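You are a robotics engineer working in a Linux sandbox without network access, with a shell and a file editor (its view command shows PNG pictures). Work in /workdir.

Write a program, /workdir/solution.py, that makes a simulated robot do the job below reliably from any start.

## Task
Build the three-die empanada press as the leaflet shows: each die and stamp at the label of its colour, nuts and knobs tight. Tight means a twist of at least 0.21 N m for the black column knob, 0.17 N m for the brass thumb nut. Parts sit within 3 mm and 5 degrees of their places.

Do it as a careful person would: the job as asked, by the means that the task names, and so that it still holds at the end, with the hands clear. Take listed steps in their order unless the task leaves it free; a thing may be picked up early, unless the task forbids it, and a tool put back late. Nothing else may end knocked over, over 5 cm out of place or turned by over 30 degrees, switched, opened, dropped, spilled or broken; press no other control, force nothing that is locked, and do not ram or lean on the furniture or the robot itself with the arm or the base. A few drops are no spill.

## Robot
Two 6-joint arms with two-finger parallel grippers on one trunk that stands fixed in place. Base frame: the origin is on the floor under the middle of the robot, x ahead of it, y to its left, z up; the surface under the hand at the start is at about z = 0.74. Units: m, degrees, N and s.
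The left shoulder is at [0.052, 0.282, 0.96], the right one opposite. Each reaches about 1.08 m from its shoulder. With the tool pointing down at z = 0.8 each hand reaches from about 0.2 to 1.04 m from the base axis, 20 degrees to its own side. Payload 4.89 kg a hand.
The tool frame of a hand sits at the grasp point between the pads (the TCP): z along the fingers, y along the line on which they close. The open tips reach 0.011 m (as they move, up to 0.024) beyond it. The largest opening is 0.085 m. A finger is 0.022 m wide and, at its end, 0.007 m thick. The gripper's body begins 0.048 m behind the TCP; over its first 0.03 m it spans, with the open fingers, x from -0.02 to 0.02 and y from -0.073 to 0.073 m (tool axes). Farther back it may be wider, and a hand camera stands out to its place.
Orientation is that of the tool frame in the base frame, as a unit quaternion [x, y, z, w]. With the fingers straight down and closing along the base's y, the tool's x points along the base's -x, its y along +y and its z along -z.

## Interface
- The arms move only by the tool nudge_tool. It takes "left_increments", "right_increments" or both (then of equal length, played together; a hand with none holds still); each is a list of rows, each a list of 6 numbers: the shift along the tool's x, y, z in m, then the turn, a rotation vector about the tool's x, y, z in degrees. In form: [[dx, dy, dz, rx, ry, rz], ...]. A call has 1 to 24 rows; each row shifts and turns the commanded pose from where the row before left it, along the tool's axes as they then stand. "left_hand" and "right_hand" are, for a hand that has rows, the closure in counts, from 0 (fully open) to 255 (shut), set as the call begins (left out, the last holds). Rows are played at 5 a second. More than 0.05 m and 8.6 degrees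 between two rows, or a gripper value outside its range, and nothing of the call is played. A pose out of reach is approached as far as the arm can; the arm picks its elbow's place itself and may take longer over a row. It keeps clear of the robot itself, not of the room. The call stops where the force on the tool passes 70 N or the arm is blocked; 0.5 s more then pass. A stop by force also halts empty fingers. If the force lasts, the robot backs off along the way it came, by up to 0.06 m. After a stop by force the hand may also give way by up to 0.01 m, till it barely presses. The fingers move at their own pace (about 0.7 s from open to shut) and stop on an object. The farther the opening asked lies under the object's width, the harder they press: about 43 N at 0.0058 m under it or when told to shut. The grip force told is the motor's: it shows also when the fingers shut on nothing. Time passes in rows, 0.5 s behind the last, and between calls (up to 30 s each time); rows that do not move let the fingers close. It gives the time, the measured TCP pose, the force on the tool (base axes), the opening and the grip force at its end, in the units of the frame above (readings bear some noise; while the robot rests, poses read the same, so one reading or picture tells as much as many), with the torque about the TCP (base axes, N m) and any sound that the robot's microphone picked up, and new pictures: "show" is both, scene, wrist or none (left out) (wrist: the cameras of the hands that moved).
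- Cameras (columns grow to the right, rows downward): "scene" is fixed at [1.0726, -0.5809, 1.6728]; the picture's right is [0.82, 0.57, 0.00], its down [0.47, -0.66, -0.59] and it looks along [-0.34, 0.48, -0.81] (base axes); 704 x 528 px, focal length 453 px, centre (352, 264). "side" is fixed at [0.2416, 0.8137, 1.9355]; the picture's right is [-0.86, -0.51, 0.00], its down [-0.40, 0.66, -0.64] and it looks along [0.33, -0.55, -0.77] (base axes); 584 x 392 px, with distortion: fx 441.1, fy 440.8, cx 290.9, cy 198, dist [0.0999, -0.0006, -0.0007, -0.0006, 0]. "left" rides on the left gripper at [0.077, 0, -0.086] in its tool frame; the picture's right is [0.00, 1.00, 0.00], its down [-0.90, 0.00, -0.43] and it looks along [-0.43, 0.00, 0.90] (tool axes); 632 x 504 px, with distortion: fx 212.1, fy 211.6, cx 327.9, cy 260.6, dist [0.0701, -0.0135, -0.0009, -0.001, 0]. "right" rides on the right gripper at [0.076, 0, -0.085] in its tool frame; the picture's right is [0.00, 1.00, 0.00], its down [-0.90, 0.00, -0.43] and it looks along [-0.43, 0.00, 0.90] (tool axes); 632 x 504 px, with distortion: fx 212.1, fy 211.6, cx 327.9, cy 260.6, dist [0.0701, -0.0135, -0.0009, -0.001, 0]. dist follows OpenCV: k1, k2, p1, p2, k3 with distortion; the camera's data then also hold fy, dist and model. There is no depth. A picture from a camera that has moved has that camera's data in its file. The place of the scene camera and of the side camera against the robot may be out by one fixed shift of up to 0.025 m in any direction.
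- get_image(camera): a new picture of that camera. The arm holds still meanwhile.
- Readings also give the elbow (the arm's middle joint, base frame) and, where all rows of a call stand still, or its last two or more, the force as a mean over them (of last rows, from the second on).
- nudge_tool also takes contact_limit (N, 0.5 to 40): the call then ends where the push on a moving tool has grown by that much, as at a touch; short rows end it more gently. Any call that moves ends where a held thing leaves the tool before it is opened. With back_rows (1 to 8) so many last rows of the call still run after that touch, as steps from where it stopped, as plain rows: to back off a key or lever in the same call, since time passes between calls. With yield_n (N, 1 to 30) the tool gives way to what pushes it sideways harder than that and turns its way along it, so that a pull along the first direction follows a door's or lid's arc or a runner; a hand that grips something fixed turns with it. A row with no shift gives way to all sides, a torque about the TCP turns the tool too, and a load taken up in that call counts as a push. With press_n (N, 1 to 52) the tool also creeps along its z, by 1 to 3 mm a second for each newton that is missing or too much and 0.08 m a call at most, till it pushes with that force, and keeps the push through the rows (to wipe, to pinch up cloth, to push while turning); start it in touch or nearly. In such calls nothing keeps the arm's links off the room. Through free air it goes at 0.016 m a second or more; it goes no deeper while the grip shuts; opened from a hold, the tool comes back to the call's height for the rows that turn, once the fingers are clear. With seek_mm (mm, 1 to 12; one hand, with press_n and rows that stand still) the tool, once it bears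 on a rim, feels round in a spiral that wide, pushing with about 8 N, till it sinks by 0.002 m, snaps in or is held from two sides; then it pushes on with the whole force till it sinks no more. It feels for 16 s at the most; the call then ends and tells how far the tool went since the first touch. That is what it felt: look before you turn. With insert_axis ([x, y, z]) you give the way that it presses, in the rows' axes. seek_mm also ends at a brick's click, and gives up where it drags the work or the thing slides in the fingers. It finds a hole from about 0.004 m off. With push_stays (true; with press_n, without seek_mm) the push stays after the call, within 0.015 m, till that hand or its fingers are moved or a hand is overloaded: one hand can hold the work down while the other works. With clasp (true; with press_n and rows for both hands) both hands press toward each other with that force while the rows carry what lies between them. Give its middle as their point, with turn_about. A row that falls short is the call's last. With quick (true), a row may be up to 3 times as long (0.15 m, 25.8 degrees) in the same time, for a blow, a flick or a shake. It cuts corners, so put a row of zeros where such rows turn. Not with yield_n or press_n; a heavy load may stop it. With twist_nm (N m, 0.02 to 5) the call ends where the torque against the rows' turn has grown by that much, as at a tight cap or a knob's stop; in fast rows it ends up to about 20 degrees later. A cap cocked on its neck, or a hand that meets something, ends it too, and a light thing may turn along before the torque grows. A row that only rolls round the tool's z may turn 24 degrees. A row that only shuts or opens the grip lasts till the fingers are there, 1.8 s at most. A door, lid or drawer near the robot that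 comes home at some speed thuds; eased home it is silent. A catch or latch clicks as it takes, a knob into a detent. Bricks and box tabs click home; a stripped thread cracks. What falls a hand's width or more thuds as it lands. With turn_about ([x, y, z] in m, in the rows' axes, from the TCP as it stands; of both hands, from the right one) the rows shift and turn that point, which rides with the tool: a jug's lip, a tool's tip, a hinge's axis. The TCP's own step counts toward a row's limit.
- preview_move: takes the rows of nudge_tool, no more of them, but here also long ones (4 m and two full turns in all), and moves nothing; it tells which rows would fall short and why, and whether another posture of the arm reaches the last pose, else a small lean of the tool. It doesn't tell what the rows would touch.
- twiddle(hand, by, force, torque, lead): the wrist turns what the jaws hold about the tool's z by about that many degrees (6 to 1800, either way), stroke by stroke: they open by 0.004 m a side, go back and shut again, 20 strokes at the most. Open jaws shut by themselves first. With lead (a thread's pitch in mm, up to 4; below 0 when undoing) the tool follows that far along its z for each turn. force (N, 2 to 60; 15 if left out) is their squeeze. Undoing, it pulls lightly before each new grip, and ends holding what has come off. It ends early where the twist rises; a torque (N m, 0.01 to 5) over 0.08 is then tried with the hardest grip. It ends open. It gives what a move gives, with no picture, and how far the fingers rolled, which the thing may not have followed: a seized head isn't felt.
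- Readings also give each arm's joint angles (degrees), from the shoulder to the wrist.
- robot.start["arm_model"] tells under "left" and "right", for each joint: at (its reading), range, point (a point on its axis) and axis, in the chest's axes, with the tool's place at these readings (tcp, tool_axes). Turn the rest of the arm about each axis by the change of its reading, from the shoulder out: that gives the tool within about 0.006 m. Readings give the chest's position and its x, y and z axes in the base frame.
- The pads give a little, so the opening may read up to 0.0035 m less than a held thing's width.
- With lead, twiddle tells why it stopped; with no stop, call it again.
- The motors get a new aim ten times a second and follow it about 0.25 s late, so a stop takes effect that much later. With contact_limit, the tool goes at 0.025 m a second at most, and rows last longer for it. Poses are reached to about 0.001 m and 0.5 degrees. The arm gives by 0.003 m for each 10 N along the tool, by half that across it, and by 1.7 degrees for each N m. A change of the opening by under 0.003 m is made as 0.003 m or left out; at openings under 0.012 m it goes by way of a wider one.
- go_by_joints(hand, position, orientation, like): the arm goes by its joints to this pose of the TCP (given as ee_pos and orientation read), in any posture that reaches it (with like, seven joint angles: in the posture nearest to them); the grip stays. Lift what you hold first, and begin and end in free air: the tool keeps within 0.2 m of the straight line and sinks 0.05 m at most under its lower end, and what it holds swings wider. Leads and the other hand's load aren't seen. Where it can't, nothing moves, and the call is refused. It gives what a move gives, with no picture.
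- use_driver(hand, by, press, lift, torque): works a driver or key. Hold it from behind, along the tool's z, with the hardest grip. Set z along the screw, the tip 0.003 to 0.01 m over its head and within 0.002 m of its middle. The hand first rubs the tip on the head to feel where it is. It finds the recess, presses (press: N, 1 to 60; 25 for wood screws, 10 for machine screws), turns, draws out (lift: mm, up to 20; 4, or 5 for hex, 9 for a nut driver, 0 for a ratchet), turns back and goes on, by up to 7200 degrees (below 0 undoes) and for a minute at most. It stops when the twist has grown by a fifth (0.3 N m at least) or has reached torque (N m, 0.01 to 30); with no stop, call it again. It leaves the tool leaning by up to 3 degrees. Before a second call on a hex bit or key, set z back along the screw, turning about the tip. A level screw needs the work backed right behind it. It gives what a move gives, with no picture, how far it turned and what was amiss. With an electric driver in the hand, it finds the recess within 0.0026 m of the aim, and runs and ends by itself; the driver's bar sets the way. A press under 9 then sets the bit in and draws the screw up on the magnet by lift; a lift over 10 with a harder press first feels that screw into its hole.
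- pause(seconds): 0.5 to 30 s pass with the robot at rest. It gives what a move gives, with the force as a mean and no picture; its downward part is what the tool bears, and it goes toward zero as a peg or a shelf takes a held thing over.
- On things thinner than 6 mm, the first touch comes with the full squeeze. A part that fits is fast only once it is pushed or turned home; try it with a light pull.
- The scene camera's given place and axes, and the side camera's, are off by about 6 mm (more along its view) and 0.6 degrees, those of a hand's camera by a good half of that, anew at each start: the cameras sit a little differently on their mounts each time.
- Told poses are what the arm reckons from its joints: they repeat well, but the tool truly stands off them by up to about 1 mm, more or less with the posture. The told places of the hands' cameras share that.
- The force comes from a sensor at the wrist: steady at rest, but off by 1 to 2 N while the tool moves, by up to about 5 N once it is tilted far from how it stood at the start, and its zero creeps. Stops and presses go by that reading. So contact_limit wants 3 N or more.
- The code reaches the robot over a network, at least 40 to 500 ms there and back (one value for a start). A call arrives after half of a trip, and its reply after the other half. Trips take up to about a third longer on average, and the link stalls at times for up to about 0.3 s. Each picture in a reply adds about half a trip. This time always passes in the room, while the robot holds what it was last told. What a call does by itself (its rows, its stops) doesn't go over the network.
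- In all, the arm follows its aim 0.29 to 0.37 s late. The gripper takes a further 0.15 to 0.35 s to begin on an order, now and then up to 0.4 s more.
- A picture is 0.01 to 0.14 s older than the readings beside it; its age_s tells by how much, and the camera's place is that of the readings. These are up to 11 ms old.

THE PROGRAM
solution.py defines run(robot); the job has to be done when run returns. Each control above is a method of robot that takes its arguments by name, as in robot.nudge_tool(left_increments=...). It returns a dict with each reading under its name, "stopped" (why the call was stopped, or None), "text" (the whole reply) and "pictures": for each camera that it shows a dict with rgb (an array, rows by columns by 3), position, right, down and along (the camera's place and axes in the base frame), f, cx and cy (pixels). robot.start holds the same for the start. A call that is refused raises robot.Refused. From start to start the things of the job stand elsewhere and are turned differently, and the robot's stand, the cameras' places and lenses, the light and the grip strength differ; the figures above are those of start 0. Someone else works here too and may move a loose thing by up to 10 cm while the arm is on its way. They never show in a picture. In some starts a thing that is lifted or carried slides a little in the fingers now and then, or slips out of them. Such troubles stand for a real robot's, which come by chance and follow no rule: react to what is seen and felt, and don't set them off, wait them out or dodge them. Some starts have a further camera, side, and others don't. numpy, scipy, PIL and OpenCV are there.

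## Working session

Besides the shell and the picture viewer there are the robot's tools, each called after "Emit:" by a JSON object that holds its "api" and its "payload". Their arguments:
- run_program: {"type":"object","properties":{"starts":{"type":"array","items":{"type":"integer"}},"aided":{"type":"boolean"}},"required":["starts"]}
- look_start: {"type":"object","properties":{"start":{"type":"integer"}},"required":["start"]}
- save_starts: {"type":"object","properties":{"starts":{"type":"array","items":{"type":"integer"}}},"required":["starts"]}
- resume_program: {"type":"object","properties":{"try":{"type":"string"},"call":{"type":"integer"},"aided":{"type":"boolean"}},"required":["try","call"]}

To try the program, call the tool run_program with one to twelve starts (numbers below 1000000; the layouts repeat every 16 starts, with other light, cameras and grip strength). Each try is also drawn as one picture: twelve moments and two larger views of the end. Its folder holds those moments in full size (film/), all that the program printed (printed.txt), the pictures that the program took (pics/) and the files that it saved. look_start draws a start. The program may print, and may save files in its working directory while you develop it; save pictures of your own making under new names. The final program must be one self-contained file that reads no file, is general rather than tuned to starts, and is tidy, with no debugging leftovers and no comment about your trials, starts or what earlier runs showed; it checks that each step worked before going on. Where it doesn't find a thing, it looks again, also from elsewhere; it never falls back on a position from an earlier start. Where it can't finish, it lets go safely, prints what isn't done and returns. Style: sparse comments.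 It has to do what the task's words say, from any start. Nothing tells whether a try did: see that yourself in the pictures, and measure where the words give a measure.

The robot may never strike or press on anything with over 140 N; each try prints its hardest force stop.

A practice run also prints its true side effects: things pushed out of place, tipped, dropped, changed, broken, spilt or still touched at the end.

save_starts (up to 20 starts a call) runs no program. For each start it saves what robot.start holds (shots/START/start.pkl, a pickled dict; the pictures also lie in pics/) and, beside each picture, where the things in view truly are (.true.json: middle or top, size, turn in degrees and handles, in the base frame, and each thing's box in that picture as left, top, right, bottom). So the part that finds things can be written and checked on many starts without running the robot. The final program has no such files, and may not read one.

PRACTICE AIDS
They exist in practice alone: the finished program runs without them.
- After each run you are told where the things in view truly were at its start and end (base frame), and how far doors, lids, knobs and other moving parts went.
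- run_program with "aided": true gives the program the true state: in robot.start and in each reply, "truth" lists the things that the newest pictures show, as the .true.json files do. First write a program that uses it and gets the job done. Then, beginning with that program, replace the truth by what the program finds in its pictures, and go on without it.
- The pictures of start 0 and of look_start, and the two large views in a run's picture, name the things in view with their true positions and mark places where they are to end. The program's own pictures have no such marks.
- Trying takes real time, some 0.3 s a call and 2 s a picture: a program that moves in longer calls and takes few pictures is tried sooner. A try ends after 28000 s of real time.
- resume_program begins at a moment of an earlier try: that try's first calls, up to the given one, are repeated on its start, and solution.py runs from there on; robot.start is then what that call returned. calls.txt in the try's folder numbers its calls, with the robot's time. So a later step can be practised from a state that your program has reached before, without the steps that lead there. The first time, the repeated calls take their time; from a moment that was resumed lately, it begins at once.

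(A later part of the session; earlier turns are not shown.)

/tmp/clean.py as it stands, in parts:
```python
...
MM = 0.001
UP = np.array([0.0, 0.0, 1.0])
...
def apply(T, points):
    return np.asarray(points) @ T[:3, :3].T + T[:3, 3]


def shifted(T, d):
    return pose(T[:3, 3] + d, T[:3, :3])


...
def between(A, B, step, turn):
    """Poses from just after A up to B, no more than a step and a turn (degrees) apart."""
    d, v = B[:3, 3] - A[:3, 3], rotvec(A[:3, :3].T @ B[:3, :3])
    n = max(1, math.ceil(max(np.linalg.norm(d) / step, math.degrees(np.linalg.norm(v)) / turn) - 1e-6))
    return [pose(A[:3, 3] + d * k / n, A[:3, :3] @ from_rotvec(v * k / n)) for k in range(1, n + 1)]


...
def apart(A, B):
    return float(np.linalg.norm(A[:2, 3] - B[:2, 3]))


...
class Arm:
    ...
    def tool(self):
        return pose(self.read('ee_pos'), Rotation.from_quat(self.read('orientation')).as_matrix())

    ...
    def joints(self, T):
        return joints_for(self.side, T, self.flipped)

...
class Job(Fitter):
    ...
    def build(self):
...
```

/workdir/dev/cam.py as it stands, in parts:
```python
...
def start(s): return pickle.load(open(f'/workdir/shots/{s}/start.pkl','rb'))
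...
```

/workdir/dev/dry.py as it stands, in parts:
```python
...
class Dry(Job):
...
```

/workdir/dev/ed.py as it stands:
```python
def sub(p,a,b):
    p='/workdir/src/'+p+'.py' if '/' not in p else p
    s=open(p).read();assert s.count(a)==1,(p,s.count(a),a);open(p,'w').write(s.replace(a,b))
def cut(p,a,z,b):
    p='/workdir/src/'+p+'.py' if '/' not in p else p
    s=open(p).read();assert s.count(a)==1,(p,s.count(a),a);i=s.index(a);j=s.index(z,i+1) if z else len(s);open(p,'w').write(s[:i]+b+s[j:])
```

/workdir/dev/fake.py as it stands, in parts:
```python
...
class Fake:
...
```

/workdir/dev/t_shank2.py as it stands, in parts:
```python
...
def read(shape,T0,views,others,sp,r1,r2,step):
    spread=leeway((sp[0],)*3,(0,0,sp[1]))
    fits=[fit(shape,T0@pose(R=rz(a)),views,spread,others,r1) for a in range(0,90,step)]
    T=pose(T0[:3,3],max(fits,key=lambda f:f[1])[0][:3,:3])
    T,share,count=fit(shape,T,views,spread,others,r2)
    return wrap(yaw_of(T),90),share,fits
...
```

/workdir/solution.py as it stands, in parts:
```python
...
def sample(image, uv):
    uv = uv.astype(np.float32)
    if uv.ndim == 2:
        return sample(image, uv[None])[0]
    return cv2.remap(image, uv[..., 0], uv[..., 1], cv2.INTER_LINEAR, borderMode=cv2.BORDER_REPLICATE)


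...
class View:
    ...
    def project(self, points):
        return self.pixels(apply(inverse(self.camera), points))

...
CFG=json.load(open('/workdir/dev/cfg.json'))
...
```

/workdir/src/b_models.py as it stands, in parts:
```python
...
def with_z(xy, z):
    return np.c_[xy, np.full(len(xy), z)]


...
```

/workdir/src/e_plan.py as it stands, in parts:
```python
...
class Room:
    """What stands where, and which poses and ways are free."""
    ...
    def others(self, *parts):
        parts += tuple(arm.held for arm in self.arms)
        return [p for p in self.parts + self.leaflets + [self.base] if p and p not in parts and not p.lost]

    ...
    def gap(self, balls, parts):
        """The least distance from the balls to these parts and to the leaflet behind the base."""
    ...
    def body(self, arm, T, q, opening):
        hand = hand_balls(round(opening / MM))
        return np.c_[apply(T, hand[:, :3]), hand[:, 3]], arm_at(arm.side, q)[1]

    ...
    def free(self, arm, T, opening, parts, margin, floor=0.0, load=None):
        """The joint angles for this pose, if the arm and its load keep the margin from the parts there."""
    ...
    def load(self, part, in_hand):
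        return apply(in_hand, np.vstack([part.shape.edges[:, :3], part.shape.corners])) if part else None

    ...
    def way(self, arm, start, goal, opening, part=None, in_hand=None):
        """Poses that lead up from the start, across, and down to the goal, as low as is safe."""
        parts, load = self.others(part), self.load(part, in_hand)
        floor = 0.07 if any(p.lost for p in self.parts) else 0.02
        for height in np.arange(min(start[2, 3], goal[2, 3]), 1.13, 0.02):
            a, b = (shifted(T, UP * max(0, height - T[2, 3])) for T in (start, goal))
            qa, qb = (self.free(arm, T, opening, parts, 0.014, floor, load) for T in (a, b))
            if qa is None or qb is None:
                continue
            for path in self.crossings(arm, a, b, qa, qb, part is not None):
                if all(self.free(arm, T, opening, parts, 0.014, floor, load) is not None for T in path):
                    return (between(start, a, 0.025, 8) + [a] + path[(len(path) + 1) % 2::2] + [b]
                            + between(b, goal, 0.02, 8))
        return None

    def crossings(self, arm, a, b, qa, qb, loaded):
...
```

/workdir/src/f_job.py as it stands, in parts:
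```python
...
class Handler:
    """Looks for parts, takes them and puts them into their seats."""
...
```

```bash
cd /workdir; cp src/e_plan.py /tmp/e_plan_old.py; python3 - <<'E'
exec(open('/workdir/dev/ed.py').read())
sub('e_plan',"""                    return (between(start, a, 0.025, 8) + [a] + path[(len(path) + 1) % 2::2] + [b]
                            + between(b, goal, 0.02, 8))
        return None
""","""                    if part and not part.shape.period:
                        a, *path = self.kept_low(arm, [a, *path], (a - start)[2, 3], opening, parts, floor + 0.02, load)
                    return (between(start, a, 0.025, 8) + [a] + path[(len(path) + 1) % 2::2] + [b]
                            + between(b, goal, 0.02, 8))
        return None

    def kept_low(self, arm, path, drop, opening, parts, floor, load):
        \"\"\"The same way, climbing only where it has to: a round part that falls from high up rolls far.\"\"\"
        drops = []
        for T in path:
            while drop > 0 and self.free(arm, shifted(T, -UP * drop), opening, parts, 0.02, floor, load) is None:
                drop = max(0, drop - 0.01)
            drops.append(drop)
        drops = drops[2:] + [0, 0]
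        for k in reversed(range(len(drops) - 1)):
            drops[k] = min(drops[k], drops[k + 1] + 0.02)
        return [shifted(T, -UP * d) for T, d in zip(path, drops)]
""")
E
cat > dev/t_low.py <<'E'
import sys
argv=sys.argv[1:];__name__='x';exec(open('dry.py').read())
_way=Room.way;rec=[]
_route=Handler.route
def route(self,arm,goal,opening):
    path=_route(self,arm,goal,opening);part=arm.held
    if part and not part.shape.period and apart(arm.aim,goal)>0.03:
        r=self.room;load=r.load(part,arm.in_hand);dense=[arm.aim]
        for T in path: dense+=between(dense[-1],T,0.006,2)
        mid=[T for T in dense if apart(T,arm.aim)>0.001 and apart(T,goal)>0.001];g=[];z=[]
        for T in mid:
            q=arm.joints(T)
            if q is None: g.append(-1);continue
            hand,links=r.body(arm,T,q,opening);L=apply(T,load)
            g.append(min(r.gap(np.vstack([hand,with_z(L,0)]),r.others()),r.gap(links,r.others())));z.append(L[:,2].min()-r.table)
        rec.append((part.kind[:2],min(g)/MM,z[0]/MM,np.mean(z)/MM,max(z)/MM))
    return path
Handler.route=route
for S in map(int,argv):
    rec.clear();f=Fake(pickle.load(open(f'/workdir/shots/{S%16}/start.pkl','rb')));j=Dry(f);j.log=[];t0=time.time();j.build()
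    print(S,'%.0fs'%(time.time()-t0),'min gap %.0f'%min(r[1] for r in rec),' '.join('%s %.0f/%.0f/%.0f'%(r[0],*r[2:]) for r in rec),flush=True)
E
cd dev; export OMP_NUM_THREADS=1 OPENBLAS_NUM_THREADS=1; (timeout 500 python3 t_low.py 13 14 4 9 0 2 6 10 >/tmp/d1 2>&1 & timeout 500 python3 t_low.py 1 3 5 7 8 11 12 15 >/tmp/d2 2>&1; wait); cat /tmp/d1 /tmp/d2
```

```text
the press is built
13 75s min gap 12 sp 40/63/120 sp 50/77/120 co 40/81/120 co 50/74/120 kn 102/132/140 kn 51/79/120 st 50/74/120 st 50/87/140 st 50/88/140 nu 74/130/140 nu 50/100/140
the press is built
14 42s min gap 14 sp 40/64/120 sp 40/54/120 co 20/20/20 co 54/105/120 co 50/87/120 kn 50/79/120 kn 40/74/120 st 40/79/140 st 50/66/100 st 50/67/100 nu 40/94/140 nu 50/88/140
the press is built
4 48s min gap 15 sp 40/66/120 sp 42/108/120 co 73/127/140 co 50/74/120 kn 40/72/120 kn 50/87/120 st 40/73/140 st 50/68/100 st 50/66/100 nu 40/98/140 nu 40/90/140
the press is built
9 68s min gap 16 sp 40/77/120 sp 40/72/120 co 102/130/140 co 50/83/120 kn 50/80/120 kn 50/72/120 st 40/79/140 st 50/75/120 st 50/66/100 nu 40/71/140 nu 40/107/140
the press is built
0 63s min gap 13 sp 50/66/120 sp 40/59/120 co 44/75/120 co 50/70/120 kn 50/109/140 kn 50/74/120 st 40/69/120 st 40/64/100 st 50/69/100 nu 43/102/140 nu 44/106/140
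the press is built
2 64s min gap 14 sp 40/60/120 sp 50/77/120 co 50/76/120 co 50/84/120 kn 40/40/40 kn 40/80/120 kn 40/60/120 st 60/78/120 st 40/64/100 st 40/84/140 nu 40/71/140 nu 50/89/140
the press is built
6 59s min gap 13 sp 40/76/120 sp 50/74/120 co 44/96/120 co 64/102/120 kn 40/63/120 kn 40/70/120 st 50/66/100 st 50/79/120 st 40/83/140 nu 124/139/140 nu 40/96/140
the press is built
1 59s min gap 16 sp 83/106/120 sp 74/96/120 co 40/40/40 co 50/93/120 co 50/79/120 kn 51/77/120 kn 50/74/120 st 50/81/140 st 50/77/120 st 50/68/100 nu 41/106/140 nu 42/112/140
the press is built
3 72s min gap 14 sp 50/70/120 sp 40/57/120 co 54/106/120 co 50/79/120 kn 40/110/140 kn 40/73/120 st 50/80/140 st 40/59/100 st 50/78/120 nu 50/84/140 nu 51/115/140
the press is built
5 67s min gap 14 sp 40/77/120 sp 50/65/120 co 40/91/120 co 40/91/120 kn 60/77/120 kn 50/79/120 st 50/66/100 st 50/77/120 st 40/64/100 nu 50/92/140 nu 50/88/140
the press is built
7 70s min gap 13 sp 40/67/120 sp 50/78/120 co 83/109/120 co 50/87/120 kn 52/79/120 kn 40/67/120 st 50/75/120 st 40/78/140 st 50/69/100 nu 40/85/140 nu 104/135/140
the press is built
8 66s min gap 14 sp 50/72/120 sp 50/70/120 co 40/97/120 co 50/70/120 kn 50/70/120 kn 50/78/120 st 40/58/100 st 50/92/140 st 50/65/100 nu 40/80/140 nu 40/107/140
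the press is built
11 51s min gap 13 sp 50/70/120 sp 50/69/120 co 40/94/120 co 50/76/120 kn 50/73/120 kn 50/74/120 st 60/80/140 st 50/73/120 st 40/65/120 nu 64/128/140 nu 40/82/140
the press is built
12 75s min gap 13 sp 51/91/120 sp 50/72/120 co 40/99/140 co 50/66/120 kn 40/116/140 kn 52/82/120 st 40/60/100 st 40/85/140 st 40/62/100 nu 40/87/140 nu 52/119/140
```

```bash
cd /workdir; python3 dev/final.py; awk 'length>120{print FILENAME": "FNR": "length}' solution.py; grep -c "CFG\|self.note" solution.py; cp solution.py dev/clean_037.py; diff dev/clean_035.py solution.py | grep '^[<>]' | cut -c1-150
```

```text
long 536
2326 lines
solution.py: 536: 122
0
<     def __init__(self, prisms, marks=(), period=360, bore=None):
<         self.prisms, self.period = prisms, period
>     def __init__(self, prisms, marks=(), period=360, bore=None, white=False):
>         self.prisms, self.period, self.white = prisms, period, white
<     'pad': Shape([Prism(mirrored([(6, -13.3), (17, -8.5), (24.2, 0.2), (26.6, 10.3), (25, 13.5)]), 0, 12)]),
>     'pad': Shape([Prism(mirrored([(6, -13.3), (17, -8.5), (24.2, 0.2), (26.6, 10.3), (25, 13.5)]), 0, 12)],
>                  white=True),
<                     + [rectangle(17.8, 17.8, x) for x in (-80, 0, 80)]),
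>                     + [rectangle(17.8, 17.8, x) for x in (-80, 0, 80)], white=True),
> # From this brightness on, a picture is washed out: a white part looks the same as the table.
> GLARE = 250
> def ramp(value, none, full):
>     return np.clip((value - none) / (full - none), 0, 1)
> 
> 
>         self.table *= min(1.0, (GLARE - 12) / self.table.mean())
>         self.glare = ramp(cv2.erode(self.image.mean(2), np.ones((5, 5))), GLARE - 8, GLARE)
<     r = residuals(x)[0]
<     return moved(T, x, centre, axes), float(np.mean(weight * np.exp(-(r / 1.2) ** 2))), len(r)
>     T, met = moved(T, x, centre, axes), weight * np.exp(-(residuals(x)[0] / 1.2) ** 2)
>     washed_out = shape.white * (1 - met) * np.concatenate([sample(v.glare, v.project(apply(T, p))) for v, p, _ in sights])
>     return T, float(met.sum() / (1 - 0.65 * washed_out).sum()), len(met)
<     on_table = cv2.blur((plain & ground.seen).astype(np.float32), (61, 61)) > 0.4 * seen
>     on_table = np.uint8(cv2.blur((plain & ground.seen).astype(np.float32), (61, 61)) > 0.4 * seen)
>     for part in known:
>         cv2.fillConvexPoly(on_table, np.int32((footprint(part) * MM - ground.low) / Plane.CELL), 0)
<         gate = on_table & (cv2.blur(np.abs(plane.edge), (21, 21)) > 0.08)
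>         gate = (on_table > 0) & (cv2.blur(np.abs(plane.edge), (21, 21)) > 0.08)
<         if share < 0.55 or share + merit < (0.9 if kind == 'spring' else 1.15) or not could_be(kind, tint):
>         if share < 0.55 or share + merit < (0.9 if kind in ('spring', 'pad') else 1.15) or not could_be(kind, tint):
< def ramp(value, none, full):
<     return np.clip((value - none) / (full - none), 0, 1)
< 
< 
>             like = np.maximum(like, 0.35 * part.shape.white * self.view.glare * mask)
>                     if part and not part.shape.period:
>                         a, *path = self.kept_low(arm, [a, *path], (a - start)[2, 3], opening, parts, floor + 0.02, load)
> 
>     def kept_low(self, arm, path, drop, opening, parts, floor, load):
>         """The same way, climbing only where it has to: a round part that falls from high up rolls far."""
>         drops = []
>         for T in path:
>             while drop > 0 and self.free(arm, shifted(T, -UP * drop), opening, parts, 0.02, floor, load) is None:
>                 drop = max(0, drop - 0.01)
>             drops.append(drop)
>         drops = drops[2:] + [0, 0]
>         for k in reversed(range(len(drops) - 1)):
>             drops[k] = min(drops[k], drops[k + 1] + 0.02)
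>         return [shifted(T, -UP * d) for T, d in zip(path, drops)]
```

```bash
cd /workdir; python3 - <<'E'
exec(open('/workdir/dev/ed.py').read())
sub('c_vision',"""    washed_out = shape.white * (1 - met) * np.concatenate([sample(v.glare, v.project(apply(T, p))) for v, p, _ in sights])
    return T, float(met.sum() / (1 - 0.65 * washed_out).sum()), len(met)
""","""    washed_out = shape.white * np.concatenate([sample(v.glare, v.project(apply(T, p))) for v, p, _ in sights])
    return T, float(met.sum() / (1 - 0.65 * washed_out * (1 - met)).sum()), len(met)
""")
E
python3 dev/final.py; python3 dev/t_clip.py | grep "^1[0-9] "; cp solution.py dev/clean_037.py; md5sum solution.py; grep -c "CFG\|self.note" solution.py
```

```text
2326 lines
19 [('pad', [1.014, 0.201], 98), ('pad', [0.637, 0.214], -103), ('pad', [0.673, 0.395], 17)] {}
18 [('pad', [1.014, 0.201], 98), ('pad', [0.637, 0.214], -103)] {'pad': 1}
d7043fc5a4b432e01bfd46b7b3a0a34a  solution.py
0
```

Emit:
{"api": "run_program", "payload": {"starts": [96,97,98,99,100,101,102,103,104,105,106,107]}}

```text
start 96: the program ran to its end; ended at 1805 s after 631 calls; force stops 0; side effects: none; picture: runs/037_start96/film.png
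truly, at the start (base frame, m): red empanada die middle [0.641, 0.282, 0.75], turned 66.0 degrees; ejector pad middle [0.69, 0.385, 0.746], turned -113.0 degrees; red flavour stamp middle [0.678, -0.203, 0.757], turned -96.0 degrees; yellow empanada die middle [0.819, 0.201, 0.75], turned -90.0 degrees; ejector pad middle [0.664, 0.489, 0.746], turned -178.0 degrees; yellow flavour stamp middle [0.661, -0.132, 0.757], turned -109.0 degrees; green empanada die middle [0.866, 0.427, 0.75], turned -62.0 degrees; ejector pad middle [0.829, 0.059, 0.746], turned -105.0 degrees; green flavour stamp middle [0.684, -0.329, 0.757], turned -7.0 degrees; crimping platen middle [0.733, 0.043, 0.763], turned -92.0 degrees; blue clamp bar middle [0.908, 0.304, 0.745], turned -9.0 degrees; return spring middle [0.791, 0.45, 0.767], turned 59.0 degrees; stop collar middle [0.879, -0.502, 0.744], turned 31.0 degrees; return spring middle [0.648, 0.539, 0.767], turned -130.0 degrees; stop collar middle [0.65, -0.412, 0.744], turned -113.0 degrees; black column knob middle [0.873, -0.345, 0.751], turned 14.0 degrees
truly, at the end (base frame, m): red empanada die middle [0.93, 0.109, 0.768], turned -90.0 degrees; ejector pad middle [0.933, 0.03, 0.773], turned -91.0 degrees; red flavour stamp middle [0.931, 0.109, 0.818], turned -91.0 degrees; yellow empanada die middle [0.93, 0.029, 0.768], turned -90.0 degrees; ejector pad middle [0.932, 0.109, 0.773], turned -90.0 degrees; yellow flavour stamp middle [0.931, 0.029, 0.818], turned -88.0 degrees; green empanada die middle [0.93, -0.051, 0.768], turned -90.0 degrees; ejector pad middle [0.932, -0.05, 0.773], turned -90.0 degrees; green flavour stamp middle [0.93, -0.05, 0.818], turned 0.0 degrees; crimping platen middle [0.93, 0.029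, 0.831], turned -90.0 degrees; blue clamp bar middle [0.93, 0.029, 0.84], turned -90.0 degrees; return spring middle [0.93, -0.116, 0.785], turned 61.0 degrees; stop collar middle [0.93, -0.115, 0.827], turned 49.0 degrees; return spring middle [0.929, 0.174, 0.785], turned -162.0 degrees; stop collar middle [0.93, 0.174, 0.828], turned -68.0 degrees; black column knob middle [0.93, -0.115, 0.842], turned -71.0 degrees
nut 2: the nut slipped out of the left hand
the press is built

start 97: the program ran to its end; ended at 1931 s after 642 calls; force stops 0; side effects: none; picture: runs/037_start97/film.png
truly, at the start (base frame, m): red empanada die middle [0.754, 0.375, 0.75], turned -84.0 degrees; ejector pad middle [0.885, 0.11, 0.746], turned 86.0 degrees; red flavour stamp middle [0.775, -0.259, 0.757], turned 58.0 degrees; yellow empanada die middle [0.778, 0.278, 0.75], turned -94.0 degrees; ejector pad middle [0.937, 0.472, 0.746], turned 96.0 degrees; yellow flavour stamp middle [0.744, -0.201, 0.757], turned 44.0 degrees; green empanada die middle [0.96, 0.351, 0.75], turned 16.0 degrees; ejector pad middle [0.7, 0.273, 0.746], turned -115.0 degrees; green flavour stamp middle [0.717, -0.264, 0.757], turned 162.0 degrees; crimping platen middle [0.74, 0.051, 0.763], turned -83.0 degrees; blue clamp bar middle [0.891, -0.053, 0.745], turned -74.0 degrees; return spring middle [0.933, 0.229, 0.767], turned -96.0 degrees; stop collar middle [0.834, -0.343, 0.744], turned -126.0 degrees; return spring middle [0.938, 0.286, 0.767], turned -61.0 degrees; stop collar middle [0.971, -0.219, 0.744], turned 61.0 degrees; black column knob middle [0.816, -0.402, 0.751], turned -35.0 degrees
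truly, at the end (base frame, m): red empanada die middle [0.979, 0.11, 0.768], turned -90.0 degrees; ejector pad middle [0.982, -0.05, 0.773], turned -90.0 degrees; red flavour stamp middle [0.979, 0.11, 0.818], turned 90.0 degrees; yellow empanada die middle [0.979, 0.03, 0.768], turned -90.0 degrees; ejector pad middle [0.983, 0.11, 0.773], turned -90.0 degrees; yellow flavour stamp middle [0.979, 0.03, 0.818], turned 90.0 degrees; green empanada die middle [0.98, -0.05, 0.768], turned -90.0 degrees; ejector pad middle [0.982, 0.03, 0.773], turned -90.0 degrees; green flavour stamp middle [0.979, -0.05, 0.818], turned 180.0 degrees; crimping platen middle [0.979, 0.029, 0.831], turned -90.0 degrees; blue clamp bar middle [0.979, 0.03, 0.84], turned 90.0 degrees; return spring middle [0.978, -0.116, 0.785], turned -112.0 degrees; stop collar middle [0.98, -0.115, 0.827], turned -117.0 degrees; return spring middle [0.98, 0.175, 0.785], turned -60.0 degrees; stop collar middle [0.98, 0.174, 0.828], turned 33.0 degrees; black column knob middle [0.98, 0.175, 0.844], turned -135.0 degrees
the press is built

start 98: the program ran to its end; ended at 2502 s after 894 calls; force stops 0; side effects: none; picture: runs/037_start98/film.png
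truly, at the start (base frame, m): red empanada die middle [0.71, 0.379, 0.75], turned -85.0 degrees; ejector pad middle [0.998, 0.494, 0.746], turned 146.0 degrees; red flavour stamp middle [0.7, -0.102, 0.757], turned 65.0 degrees; yellow empanada die middle [0.797, 0.254, 0.75], turned -55.0 degrees; ejector pad middle [0.677, 0.604, 0.746], turned -78.0 degrees; yellow flavour stamp middle [0.707, -0.047, 0.757], turned 177.0 degrees; green empanada die middle [0.853, 0.362, 0.75], turned -39.0 degrees; ejector pad middle [0.695, 0.483, 0.746], turned -58.0 degrees; green flavour stamp middle [0.792, -0.235, 0.757], turned -144.0 degrees; crimping platen middle [0.686, 0.158, 0.763], turned -90.0 degrees; blue clamp bar middle [0.872, -0.02, 0.745], turned -104.0 degrees; return spring middle [0.646, 0.541, 0.767], turned -13.0 degrees; stop collar middle [0.758, 0.017, 0.744], turned 25.0 degrees; return spring middle [0.903, 0.258, 0.767], turned -19.0 degrees; stop collar middle [0.898, -0.241, 0.744], turned -106.0 degrees; black column knob middle [0.872, -0.339, 0.751], turned 153.0 degrees
truly, at the end (base frame, m): red empanada die middle [0.979, 0.21, 0.768], turned -90.0 degrees; ejector pad middle [0.984, 0.13, 0.773], turned -90.0 degrees; red flavour stamp middle [0.98, 0.209, 0.818], turned 88.0 degrees; yellow empanada die middle [0.981, 0.13, 0.768], turned -90.0 degrees; ejector pad middle [0.982, 0.209, 0.773], turned -89.0 degrees; yellow flavour stamp middle [0.98, 0.129, 0.818], turned 180.0 degrees; green empanada die middle [0.98, 0.049, 0.768], turned -90.0 degrees; ejector pad middle [0.983, 0.049, 0.773], turned -91.0 degrees; green flavour stamp middle [0.98, 0.05, 0.818], turned -90.0 degrees; crimping platen middle [0.98, 0.129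, 0.831], turned -90.0 degrees; blue clamp bar middle [0.98, 0.129, 0.84], turned 90.0 degrees; return spring middle [0.98, 0.274, 0.785], turned -28.0 degrees; stop collar middle [0.98, 0.275, 0.828], turned 38.0 degrees; return spring middle [0.98, -0.016, 0.785], turned -35.0 degrees; stop collar middle [0.98, -0.015, 0.827], turned -117.0 degrees; black column knob middle [0.98, 0.275, 0.844], turned 58.0 degrees
platen: the platen slipped out of the left hand
the press is built

start 99: the program ran to its end; ended at 1894 s after 833 calls; force stops 0; side effects: none; picture: runs/037_start99/film.png
truly, at the start (base frame, m): red empanada die middle [0.661, 0.243, 0.75], turned -95.0 degrees; ejector pad middle [0.966, 0.368, 0.746], turned -155.0 degrees; red flavour stamp middle [0.706, -0.283, 0.757], turned -180.0 degrees; yellow empanada die middle [0.802, 0.131, 0.75], turned -88.0 degrees; ejector pad middle [0.773, 0.223, 0.746], turned 58.0 degrees; yellow flavour stamp middle [0.631, -0.294, 0.757], turned -100.0 degrees; green empanada die middle [0.986, 0.263, 0.75], turned 33.0 degrees; ejector pad middle [0.653, 0.526, 0.746], turned 103.0 degrees; green flavour stamp middle [0.694, -0.353, 0.757], turned 132.0 degrees; crimping platen middle [0.637, -0.004, 0.763], turned -94.0 degrees; blue clamp bar middle [0.768, -0.145, 0.745], turned -74.0 degrees; return spring middle [0.853, 0.46, 0.767], turned 160.0 degrees; stop collar middle [0.781, -0.396, 0.744], turned -105.0 degrees; return spring middle [0.765, 0.447, 0.767], turned 81.0 degrees; stop collar middle [0.841, -0.16, 0.744], turned 74.0 degrees; black column knob middle [0.836, -0.446, 0.751], turned 135.0 degrees
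truly, at the end (base frame, m): red empanada die middle [0.93, 0.059, 0.768], turned -90.0 degrees; ejector pad middle [0.932, -0.021, 0.773], turned -90.0 degrees; red flavour stamp middle [0.929, 0.06, 0.818], turned 179.0 degrees; yellow empanada die middle [0.93, -0.02, 0.768], turned -90.0 degrees; ejector pad middle [0.933, -0.1, 0.773], turned -90.0 degrees; yellow flavour stamp middle [0.929, -0.02, 0.818], turned -90.0 degrees; green empanada die middle [0.929, -0.101, 0.768], turned -90.0 degrees; ejector pad middle [0.933, 0.06, 0.773], turned -90.0 degrees; green flavour stamp middle [0.93, -0.1, 0.818], turned -180.0 degrees; crimping platen middle [0.93, -0.021, 0.831], turned -90.0 degrees; blue clamp bar middle [0.93, -0.02, 0.84], turned -90.0 degrees; return spring middle [0.931, 0.125, 0.785], turned 149.0 degrees; stop collar middle [0.93, -0.165, 0.827], turned -93.0 degrees; return spring middle [0.929, -0.165, 0.785], turned 80.0 degrees; stop collar middle [0.93, 0.124, 0.828], turned 82.0 degrees; black column knob middle [0.93, -0.165, 0.842], turned 42.0 degrees
the press is built

start 100: the program ran to its end; ended at 1921 s after 641 calls; force stops 0; side effects: none; picture: runs/037_start100/film.png
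truly, at the start (base frame, m): red empanada die middle [0.691, 0.326, 0.75], turned -72.0 degrees; ejector pad middle [0.829, 0.508, 0.746], turned 169.0 degrees; red flavour stamp middle [0.734, -0.192, 0.757], turned 23.0 degrees; yellow empanada die middle [0.78, 0.358, 0.75], turned -73.0 degrees; ejector pad middle [0.726, 0.578, 0.746], turned -130.0 degrees; yellow flavour stamp middle [0.717, -0.136, 0.757], turned -108.0 degrees; green empanada die middle [0.901, 0.303, 0.75], turned 93.0 degrees; ejector pad middle [0.689, 0.502, 0.746], turned 116.0 degrees; green flavour stamp middle [0.701, -0.291, 0.757], turned -89.0 degrees; crimping platen middle [0.735, 0.084, 0.763], turned 100.0 degrees; blue clamp bar middle [0.854, 0.002, 0.745], turned -74.0 degrees; return spring middle [0.955, 0.393, 0.767], turned -126.0 degrees; stop collar middle [0.939, -0.196, 0.744], turned -137.0 degrees; return spring middle [0.76, 0.465, 0.767], turned 158.0 degrees; stop collar middle [0.811, -0.335, 0.744], turned -174.0 degrees; black column knob middle [0.792, -0.244, 0.751], turned -48.0 degrees
truly, at the end (base frame, m): red empanada die middle [0.979, 0.16, 0.768], turned -90.0 degrees; ejector pad middle [0.982, 0.08, 0.773], turned -90.0 degrees; red flavour stamp middle [0.98, 0.159, 0.818], turned 0.0 degrees; yellow empanada die middle [0.98, 0.08, 0.768], turned -90.0 degrees; ejector pad middle [0.983, 0.159, 0.773], turned -89.0 degrees; yellow flavour stamp middle [0.979, 0.079, 0.818], turned -90.0 degrees; green empanada die middle [0.98, 0.0, 0.768], turned -90.0 degrees; ejector pad middle [0.984, 0.0, 0.773], turned -90.0 degrees; green flavour stamp middle [0.98, 0.0, 0.818], turned -90.0 degrees; crimping platen middle [0.98, 0.079, 0.831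], turned -90.0 degrees; blue clamp bar middle [0.979, 0.079, 0.84], turned 90.0 degrees; return spring middle [0.98, -0.066, 0.785], turned -155.0 degrees; stop collar middle [0.981, 0.225, 0.828], turned -122.0 degrees; return spring middle [0.98, 0.224, 0.785], turned 144.0 degrees; stop collar middle [0.98, -0.065, 0.827], turned -171.0 degrees; black column knob middle [0.98, 0.225, 0.844], turned -43.0 degrees
the press is built

start 101: the program ran to its end; ended at 1530 s after 561 calls; force stops 0; side effects: none; picture: runs/037_start101/film.png
truly, at the start (base frame, m): red empanada die middle [0.663, 0.246, 0.75], turned 73.0 degrees; ejector pad middle [0.788, 0.482, 0.746], turned 29.0 degrees; red flavour stamp middle [0.637, -0.215, 0.757], turned 48.0 degrees; yellow empanada die middle [0.738, 0.274, 0.75], turned 89.0 degrees; ejector pad middle [0.817, 0.279, 0.746], turned 85.0 degrees; yellow flavour stamp middle [0.706, -0.252, 0.757], turned -124.0 degrees; green empanada die middle [0.846, 0.189, 0.75], turned -133.0 degrees; ejector pad middle [0.879, 0.376, 0.746], turned 136.0 degrees; green flavour stamp middle [0.681, -0.306, 0.757], turned 16.0 degrees; crimping platen middle [0.652, -0.02, 0.763], turned -90.0 degrees; blue clamp bar middle [0.804, -0.048, 0.745], turned -108.0 degrees; return spring middle [0.789, 0.343, 0.767], turned 17.0 degrees; stop collar middle [0.87, -0.329, 0.744], turned 52.0 degrees; return spring middle [0.637, 0.481, 0.767], turned -172.0 degrees; stop collar middle [0.811, -0.179, 0.744], turned 2.0 degrees; black column knob middle [0.659, -0.362, 0.751], turned -128.0 degrees
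truly, at the end (base frame, m): red empanada die middle [0.93, 0.059, 0.768], turned -90.0 degrees; ejector pad middle [0.933, 0.06, 0.773], turned -89.0 degrees; red flavour stamp middle [0.93, 0.06, 0.818], turned 90.0 degrees; yellow empanada die middle [0.93, -0.02, 0.768], turned -89.0 degrees; ejector pad middle [0.934, -0.101, 0.773], turned -90.0 degrees; yellow flavour stamp middle [0.93, -0.02, 0.818], turned -92.0 degrees; green empanada die middle [0.93, -0.101, 0.768], turned -90.0 degrees; ejector pad middle [0.933, -0.02, 0.773], turned -91.0 degrees; green flavour stamp middle [0.93, -0.1, 0.818], turned -2.0 degrees; crimping platen middle [0.93, -0.02, 0.831], turned -90.0 degrees; blue clamp bar middle [0.93, -0.02, 0.84], turned -90.0 degrees; return spring middle [0.929, -0.164, 0.785], turned -13.0 degrees; stop collar middle [0.93, -0.166, 0.827], turned 65.0 degrees; return spring middle [0.93, 0.124, 0.785], turned 157.0 degrees; stop collar middle [0.93, 0.125, 0.828], turned 16.0 degrees; black column knob middle [0.93, 0.125, 0.844], turned -126.0 degrees
the press is built

start 102: the program ran to its end; ended at 1778 s after 580 calls; force stops 0; side effects: none; picture: runs/037_start102/film.png
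truly, at the start (base frame, m): red empanada die middle [0.712, 0.431, 0.75], turned -48.0 degrees; ejector pad middle [0.719, 0.546, 0.746], turned 120.0 degrees; red flavour stamp middle [0.653, -0.111, 0.757], turned 39.0 degrees; yellow empanada die middle [0.766, 0.325, 0.75], turned -83.0 degrees; ejector pad middle [0.808, 0.49, 0.746], turned -85.0 degrees; yellow flavour stamp middle [0.768, -0.231, 0.757], turned 52.0 degrees; green empanada die middle [0.893, 0.282, 0.75], turned -84.0 degrees; ejector pad middle [0.797, 0.224, 0.746], turned 155.0 degrees; green flavour stamp middle [0.793, -0.332, 0.757], turned -89.0 degrees; crimping platen middle [0.704, 0.101, 0.763], turned -89.0 degrees; blue clamp bar middle [0.769, -0.032, 0.745], turned -88.0 degrees; return spring middle [0.846, 0.354, 0.767], turned 75.0 degrees; stop collar middle [0.855, 0.058, 0.744], turned 108.0 degrees; return spring middle [0.84, 0.134, 0.767], turned -2.0 degrees; stop collar middle [0.844, -0.145, 0.744], turned 48.0 degrees; black column knob middle [0.68, -0.284, 0.751], turned -108.0 degrees
truly, at the end (base frame, m): red empanada die middle [0.98, 0.11, 0.768], turned -90.0 degrees; ejector pad middle [0.982, 0.11, 0.773], turned -90.0 degrees; red flavour stamp middle [0.98, 0.11, 0.818], turned 89.0 degrees; yellow empanada die middle [0.98, 0.029, 0.768], turned -90.0 degrees; ejector pad middle [0.982, 0.029, 0.773], turned -89.0 degrees; yellow flavour stamp middle [0.979, 0.03, 0.818], turned 90.0 degrees; green empanada die middle [0.98, -0.05, 0.768], turned -90.0 degrees; ejector pad middle [0.983, -0.051, 0.773], turned -89.0 degrees; green flavour stamp middle [0.979, -0.05, 0.818], turned -90.0 degrees; crimping platen middle [0.98, 0.029, 0.831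], turned -90.0 degrees; blue clamp bar middle [0.979, 0.029, 0.84], turned 90.0 degrees; return spring middle [0.98, 0.174, 0.785], turned 60.0 degrees; stop collar middle [0.98, 0.175, 0.828], turned 108.0 degrees; return spring middle [0.98, -0.115, 0.785], turned -17.0 degrees; stop collar middle [0.98, -0.115, 0.827], turned 37.0 degrees; black column knob middle [0.98, 0.175, 0.844], turned -109.0 degrees
stamp 3: the green stamp slipped out of the right hand
the press is built

start 103: the program ran to its end; ended at 1540 s after 517 calls; force stops 0; side effects: none; picture: runs/037_start103/film.png
truly, at the start (base frame, m): red empanada die middle [0.639, 0.24, 0.75], turned -39.0 degrees; ejector pad middle [0.793, 0.327, 0.746], turned -145.0 degrees; red flavour stamp middle [0.684, -0.232, 0.757], turned 86.0 degrees; yellow empanada die middle [0.738, 0.105, 0.75], turned -106.0 degrees; ejector pad middle [0.765, 0.015, 0.746], turned -87.0 degrees; yellow flavour stamp middle [0.733, -0.306, 0.757], turned -57.0 degrees; green empanada die middle [0.768, 0.213, 0.75], turned 25.0 degrees; ejector pad middle [0.827, 0.395, 0.746], turned 12.0 degrees; green flavour stamp middle [0.677, -0.31, 0.757], turned 106.0 degrees; crimping platen middle [0.649, -0.027, 0.763], turned -87.0 degrees; blue clamp bar middle [0.812, -0.152, 0.745], turned 90.0 degrees; return spring middle [0.859, 0.321, 0.767], turned 153.0 degrees; stop collar middle [0.91, -0.375, 0.744], turned -56.0 degrees; return spring middle [0.718, 0.351, 0.767], turned 108.0 degrees; stop collar middle [0.839, -0.003, 0.744], turned 132.0 degrees; black column knob middle [0.811, -0.459, 0.751], turned -127.0 degrees
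truly, at the end (base frame, m): red empanada die middle [0.93, 0.06, 0.768], turned -90.0 degrees; ejector pad middle [0.933, -0.019, 0.773], turned -90.0 degrees; red flavour stamp middle [0.93, 0.059, 0.818], turned 90.0 degrees; yellow empanada die middle [0.93, -0.02, 0.768], turned -90.0 degrees; ejector pad middle [0.934, -0.1, 0.773], turned -90.0 degrees; yellow flavour stamp middle [0.93, -0.021, 0.818], turned -1.0 degrees; green empanada die middle [0.93, -0.1, 0.768], turned -90.0 degrees; ejector pad middle [0.932, 0.06, 0.773], turned -90.0 degrees; green flavour stamp middle [0.93, -0.1, 0.818], turned 89.0 degrees; crimping platen middle [0.93, -0.021, 0.831], turned -90.0 degrees; blue clamp bar middle [0.929, -0.021, 0.84], turned 90.0 degrees; return spring middle [0.929, -0.165, 0.785], turned 123.0 degrees; stop collar middle [0.93, -0.165, 0.827], turned -56.0 degrees; return spring middle [0.93, 0.124, 0.785], turned 92.0 degrees; stop collar middle [0.931, 0.125, 0.828], turned 131.0 degrees; black column knob middle [0.93, -0.165, 0.842], turned 135.0 degrees
the press is built

start 104: the program ran to its end; ended at 1716 s after 517 calls; force stops 0; side effects: none; picture: runs/037_start104/film.png
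truly, at the start (base frame, m): red empanada die middle [0.645, 0.328, 0.75], turned 74.0 degrees; ejector pad middle [0.862, 0.554, 0.746], turned 24.0 degrees; red flavour stamp middle [0.621, -0.131, 0.757], turned 19.0 degrees; yellow empanada die middle [0.755, 0.365, 0.75], turned -141.0 degrees; ejector pad middle [0.689, 0.557, 0.746], turned -132.0 degrees; yellow flavour stamp middle [0.789, -0.237, 0.757], turned -172.0 degrees; green empanada die middle [0.941, 0.447, 0.75], turned 59.0 degrees; ejector pad middle [0.795, 0.474, 0.746], turned 42.0 degrees; green flavour stamp middle [0.623, -0.319, 0.757], turned 137.0 degrees; crimping platen middle [0.67, 0.082, 0.763], turned -86.0 degrees; blue clamp bar middle [0.788, 0.185, 0.745], turned 58.0 degrees; return spring middle [0.711, 0.633, 0.767], turned 66.0 degrees; stop collar middle [0.623, -0.415, 0.744], turned -20.0 degrees; return spring middle [0.84, 0.334, 0.767], turned -139.0 degrees; stop collar middle [0.832, -0.07, 0.744], turned 62.0 degrees; black column knob middle [0.828, -0.299, 0.751], turned -94.0 degrees
truly, at the end (base frame, m): red empanada die middle [0.93, 0.16, 0.768], turned -90.0 degrees; ejector pad middle [0.932, 0.08, 0.773], turned -90.0 degrees; red flavour stamp middle [0.929, 0.161, 0.818], turned 0.0 degrees; yellow empanada die middle [0.93, 0.08, 0.768], turned -90.0 degrees; ejector pad middle [0.933, 0.16, 0.773], turned -89.0 degrees; yellow flavour stamp middle [0.93, 0.081, 0.818], turned 180.0 degrees; green empanada die middle [0.93, 0.0, 0.768], turned -90.0 degrees; ejector pad middle [0.932, 0.0, 0.773], turned -89.0 degrees; green flavour stamp middle [0.93, 0.001, 0.818], turned 179.0 degrees; crimping platen middle [0.93, 0.081, 0.831], turned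 -90.0 degrees; blue clamp bar middle [0.93, 0.081, 0.84], turned 90.0 degrees; return spring middle [0.93, 0.226, 0.785], turned 36.0 degrees; stop collar middle [0.93, -0.065, 0.827], turned -5.0 degrees; return spring middle [0.93, -0.064, 0.785], turned -164.0 degrees; stop collar middle [0.93, 0.225, 0.828], turned 81.0 degrees; black column knob middle [0.93, 0.225, 0.844], turned -87.0 degrees
the press is built

start 105: the program ran to its end; ended at 2208 s after 648 calls; force stops 0; side effects: none; picture: runs/037_start105/film.png
truly, at the start (base frame, m): red empanada die middle [0.651, 0.261, 0.75], turned -99.0 degrees; ejector pad middle [0.96, 0.419, 0.746], turned 84.0 degrees; red flavour stamp middle [0.751, -0.239, 0.757], turned 106.0 degrees; yellow empanada die middle [0.752, 0.303, 0.75], turned 118.0 degrees; ejector pad middle [0.636, 0.345, 0.746], turned 167.0 degrees; yellow flavour stamp middle [0.678, -0.22, 0.757], turned 70.0 degrees; green empanada die middle [0.82, 0.156, 0.75], turned 114.0 degrees; ejector pad middle [0.792, 0.455, 0.746], turned 158.0 degrees; green flavour stamp middle [0.639, -0.337, 0.757], turned -85.0 degrees; crimping platen middle [0.647, 0.038, 0.763], turned -89.0 degrees; blue clamp bar middle [0.746, -0.034, 0.745], turned -68.0 degrees; return spring middle [0.743, 0.378, 0.767], turned -77.0 degrees; stop collar middle [0.988, -0.178, 0.744], turned -125.0 degrees; return spring middle [0.859, 0.238, 0.767], turned 34.0 degrees; stop collar middle [0.963, -0.334, 0.744], turned -115.0 degrees; black column knob middle [0.726, -0.367, 0.751], turned 87.0 degrees
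truly, at the end (base frame, m): red empanada die middle [0.93, 0.11, 0.768], turned -90.0 degrees; ejector pad middle [0.933, 0.029, 0.773], turned -92.0 degrees; red flavour stamp middle [0.93, 0.11, 0.818], turned 89.0 degrees; yellow empanada die middle [0.93, 0.03, 0.768], turned -90.0 degrees; ejector pad middle [0.932, -0.05, 0.773], turned -90.0 degrees; yellow flavour stamp middle [0.93, 0.03, 0.818], turned 90.0 degrees; green empanada die middle [0.929, -0.05, 0.768], turned -90.0 degrees; ejector pad middle [0.934, 0.11, 0.773], turned -90.0 degrees; green flavour stamp middle [0.93, -0.05, 0.818], turned -90.0 degrees; crimping platen middle [0.93, 0.03, 0.831], turned -90.0 degrees; blue clamp bar middle [0.93, 0.03, 0.84], turned -90.0 degrees; return spring middle [0.931, 0.175, 0.785], turned -92.0 degrees; stop collar middle [0.93, 0.175, 0.828], turned -111.0 degrees; return spring middle [0.93, -0.115, 0.785], turned 19.0 degrees; stop collar middle [0.93, -0.115, 0.827], turned -111.0 degrees; black column knob middle [0.93, 0.175, 0.844], turned 94.0 degrees
knob 2: the knob slipped out of the right hand
knob 2: no hand gets at the knob as it lies
knob 2: the knob slipped out of the right hand
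the press is built

start 106: the program ran to its end; ended at 1638 s after 532 calls; force stops 0; side effects: none; picture: runs/037_start106/film.png
truly, at the start (base frame, m): red empanada die middle [0.699, 0.333, 0.75], turned -117.0 degrees; ejector pad middle [0.959, 0.203, 0.746], turned 161.0 degrees; red flavour stamp middle [0.673, -0.241, 0.757], turned -94.0 degrees; yellow empanada die middle [0.694, 0.227, 0.75], turned 167.0 degrees; ejector pad middle [0.653, 0.476, 0.746], turned 51.0 degrees; yellow flavour stamp middle [0.691, -0.338, 0.757], turned -79.0 degrees; green empanada die middle [0.866, 0.26, 0.75], turned -165.0 degrees; ejector pad middle [0.866, 0.406, 0.746], turned -73.0 degrees; green flavour stamp middle [0.658, -0.485, 0.757], turned 60.0 degrees; crimping platen middle [0.629, -0.036, 0.763], turned -88.0 degrees; blue clamp bar middle [0.762, -0.019, 0.745], turned -93.0 degrees; return spring middle [0.622, 0.394, 0.767], turned -39.0 degrees; stop collar middle [0.916, -0.274, 0.744], turned -170.0 degrees; return spring middle [0.779, 0.175, 0.767], turned -51.0 degrees; stop collar middle [0.699, -0.182, 0.744], turned -48.0 degrees; black column knob middle [0.846, -0.299, 0.751], turned 138.0 degrees
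truly, at the end (base frame, m): red empanada die middle [0.93, 0.06, 0.768], turned -90.0 degrees; ejector pad middle [0.933, -0.1, 0.773], turned -88.0 degrees; red flavour stamp middle [0.93, 0.06, 0.818], turned -91.0 degrees; yellow empanada die middle [0.93, -0.02, 0.768], turned -90.0 degrees; ejector pad middle [0.932, 0.06, 0.773], turned -88.0 degrees; yellow flavour stamp middle [0.93, -0.02, 0.818], turned 1.0 degrees; green empanada die middle [0.93, -0.1, 0.768], turned -90.0 degrees; ejector pad middle [0.933, -0.02, 0.773], turned -91.0 degrees; green flavour stamp middle [0.929, -0.1, 0.818], turned 89.0 degrees; crimping platen middle [0.93, -0.021, 0.831], turned -90.0 degrees; blue clamp bar middle [0.931, -0.021, 0.84], turned -90.0 degrees; return spring middle [0.93, 0.125, 0.785], turned -54.0 degrees; stop collar middle [0.93, -0.165, 0.827], turned 176.0 degrees; return spring middle [0.93, -0.164, 0.785], turned -82.0 degrees; stop collar middle [0.93, 0.125, 0.828], turned -19.0 degrees; black column knob middle [0.93, 0.125, 0.844], turned 141.0 degrees
knob 2: the knob slipped out of the right hand
the press is built

start 107: the program ran to its end; ended at 1376 s after 350 calls; force stops 0; side effects: none; picture: runs/037_start107/film.png
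truly, at the start (base frame, m): red empanada die middle [0.703, 0.371, 0.75], turned -91.0 degrees; ejector pad middle [0.688, 0.452, 0.746], turned 172.0 degrees; red flavour stamp middle [0.686, -0.256, 0.757], turned -168.0 degrees; yellow empanada die middle [0.854, 0.215, 0.75], turned -75.0 degrees; ejector pad middle [0.883, 0.483, 0.746], turned 34.0 degrees; yellow flavour stamp middle [0.722, -0.205, 0.757], turned -104.0 degrees; green empanada die middle [0.923, 0.333, 0.75], turned -20.0 degrees; ejector pad middle [0.862, 0.013, 0.746], turned -152.0 degrees; green flavour stamp middle [0.69, -0.399, 0.757], turned 99.0 degrees; crimping platen middle [0.715, 0.104, 0.763], turned -92.0 degrees; blue clamp bar middle [0.784, 0.075, 0.745], turned -85.0 degrees; return spring middle [0.775, 0.504, 0.767], turned 97.0 degrees; stop collar middle [0.692, -0.127, 0.744], turned -177.0 degrees; return spring middle [0.83, 0.289, 0.767], turned -107.0 degrees; stop collar middle [0.873, -0.048, 0.744], turned -147.0 degrees; black column knob middle [0.785, -0.317, 0.751], turned -83.0 degrees
truly, at the end (base frame, m): red empanada die middle [0.98, 0.159, 0.768], turned -91.0 degrees; ejector pad middle [0.983, 0.08, 0.773], turned -89.0 degrees; red flavour stamp middle [0.686, -0.256, 0.757], turned -168.0 degrees; yellow empanada die middle [0.979, 0.08, 0.768], turned -90.0 degrees; ejector pad middle [0.983, 0.159, 0.773], turned -90.0 degrees; yellow flavour stamp middle [0.722, -0.205, 0.757], turned -104.0 degrees; green empanada die middle [0.98, 0.0, 0.768], turned -90.0 degrees; ejector pad middle [0.983, 0.0, 0.773], turned -91.0 degrees; green flavour stamp middle [0.69, -0.399, 0.757], turned 99.0 degrees; crimping platen middle [0.98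, 0.079, 0.831], turned -90.0 degrees; blue clamp bar middle [0.784, 0.075, 0.745], turned -85.0 degrees; return spring middle [0.98, 0.224, 0.785], turned 83.0 degrees; stop collar middle [0.98, -0.065, 0.827], turned -174.0 degrees; return spring middle [0.98, -0.066, 0.785], turned -138.0 degrees; stop collar middle [0.98, 0.224, 0.829], turned -133.0 degrees; black column knob middle [1.278, 0.814, 0.755], turned 106.0 degrees
die 1: the red die slipped out of the left hand
knob 1: the knob did not go in
knob 1: the knob slipped out of the left hand
knob 1: the knob is not in sight
knob 1: no hand gets at the knob as it lies
knob 1: the knob is not in sight
knob 1: the knob is not in sight
not done: knob 1, knob 2, look at the platen, stamp 1, stamp 2, stamp 3, bar, nut 1, nut 2
```

```bash
cd /workdir; cat > /tmp/a.py <<'E'
exec(open('/workdir/dev/off.py').read())
R='/workdir/runs/037_start107/'
calls={int(l.split()[0]):l.split()[1] for l in open(R+'calls.txt')}
fs=[f for f in sorted(glob.glob(R+'pics/*.png')) if int(f.split('/')[-1][:3])>190]
for f in fs[:40]:
    v=load(f);n=int(f.split('/')[-1][:3]);print(f.split('/')[-1],calls[n],(v.tool[:3,3]).round(3),end=' | ')
E
python3 /tmp/a.py; ls runs/037_start107/film
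```

```text
192_right.png 645.6 [ 0.972 -0.069  0.89 ] | 196_left.png 658.6 [ 0.782 -0.308  0.815] | 200_left.png 671.5 [0.971 0.228 0.887] | 208_left.png 712.5 [0.974 0.228 0.886] | 221_left.png 775.6 [0.81  0.31  0.959] | 222_left.png 778.8 [0.81  0.439 0.961] | 223_left.png 784.5 [0.81  0.179 0.961] | 224_left.png 786.3 [0.97  0.31  0.805] | 225_left.png 792.1 [0.97  0.31  0.805] | 226_left.png 793.0 [0.969 0.309 0.806] | 227_left.png 796.2 [0.97  0.309 0.834] | 228_left.png 800.4 [0.97  0.308 0.806] | 229_left.png 806.0 [0.96  0.312 0.817] | 234_left.png 824.2 [0.972 0.229 0.891] | 236_left.png 847.4 [0.82  0.223 0.96 ] | 237_left.png 852.3 [0.819 0.354 0.959] | 238_left.png 856.9 [0.819 0.093 0.96 ] | 239_left.png 862.0 [0.98  0.225 0.905] | 240_left.png 867.0 [0.979 0.224 0.906] | 241_left.png 872.6 [0.98  0.224 0.905] | 242_left.png 875.3 [0.979 0.224 0.906] | 244_left.png 882.3 [0.98  0.224 0.936] | 245_left.png 885.4 [0.973 0.196 0.879] | 246_left.png 888.1 [0.973 0.195 0.878] | 247_left.png 891.7 [0.973 0.196 0.878] | 248_left.png 894.6 [0.973 0.196 0.878] | 249_left.png 905.5 [0.973 0.195 0.909] | 250_left.png 908.3 [0.982 0.079 0.908] | 252_left.png 915.0 [0.981 0.079 0.878] | 253_left.png 918.0 [0.981 0.078 0.879] | 254_left.png 929.4 [0.981 0.079 0.908] | 255_left.png 932.8 [0.982 0.078 0.879] | 258_right.png 942.7 [ 0.982 -0.005  0.908] | 259_right.png 953.4 [ 0.982 -0.005  0.879] | 260_right.png 956.3 [ 0.981 -0.005  0.88 ] | 262_right.png 962.4 [ 0.981 -0.004  0.909] | 263_right.png 965.3 [ 0.982 -0.005  0.879] | 266_left.png 983.8 [0.602 0.15  0.96 ] | 268_left.png 990.5 [0.6  0.51 0.96] | 270_left.png 997.9 [0.85  0.449 0.959] | 00_0s.png
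01_37s.png
02_74s.png
03_160s.png
04_235s.png
05_329s.png
06_415s.png
07_604s.png
08_847s.png
09_1049s.png
10_1232s.png
11_1376s.png
```

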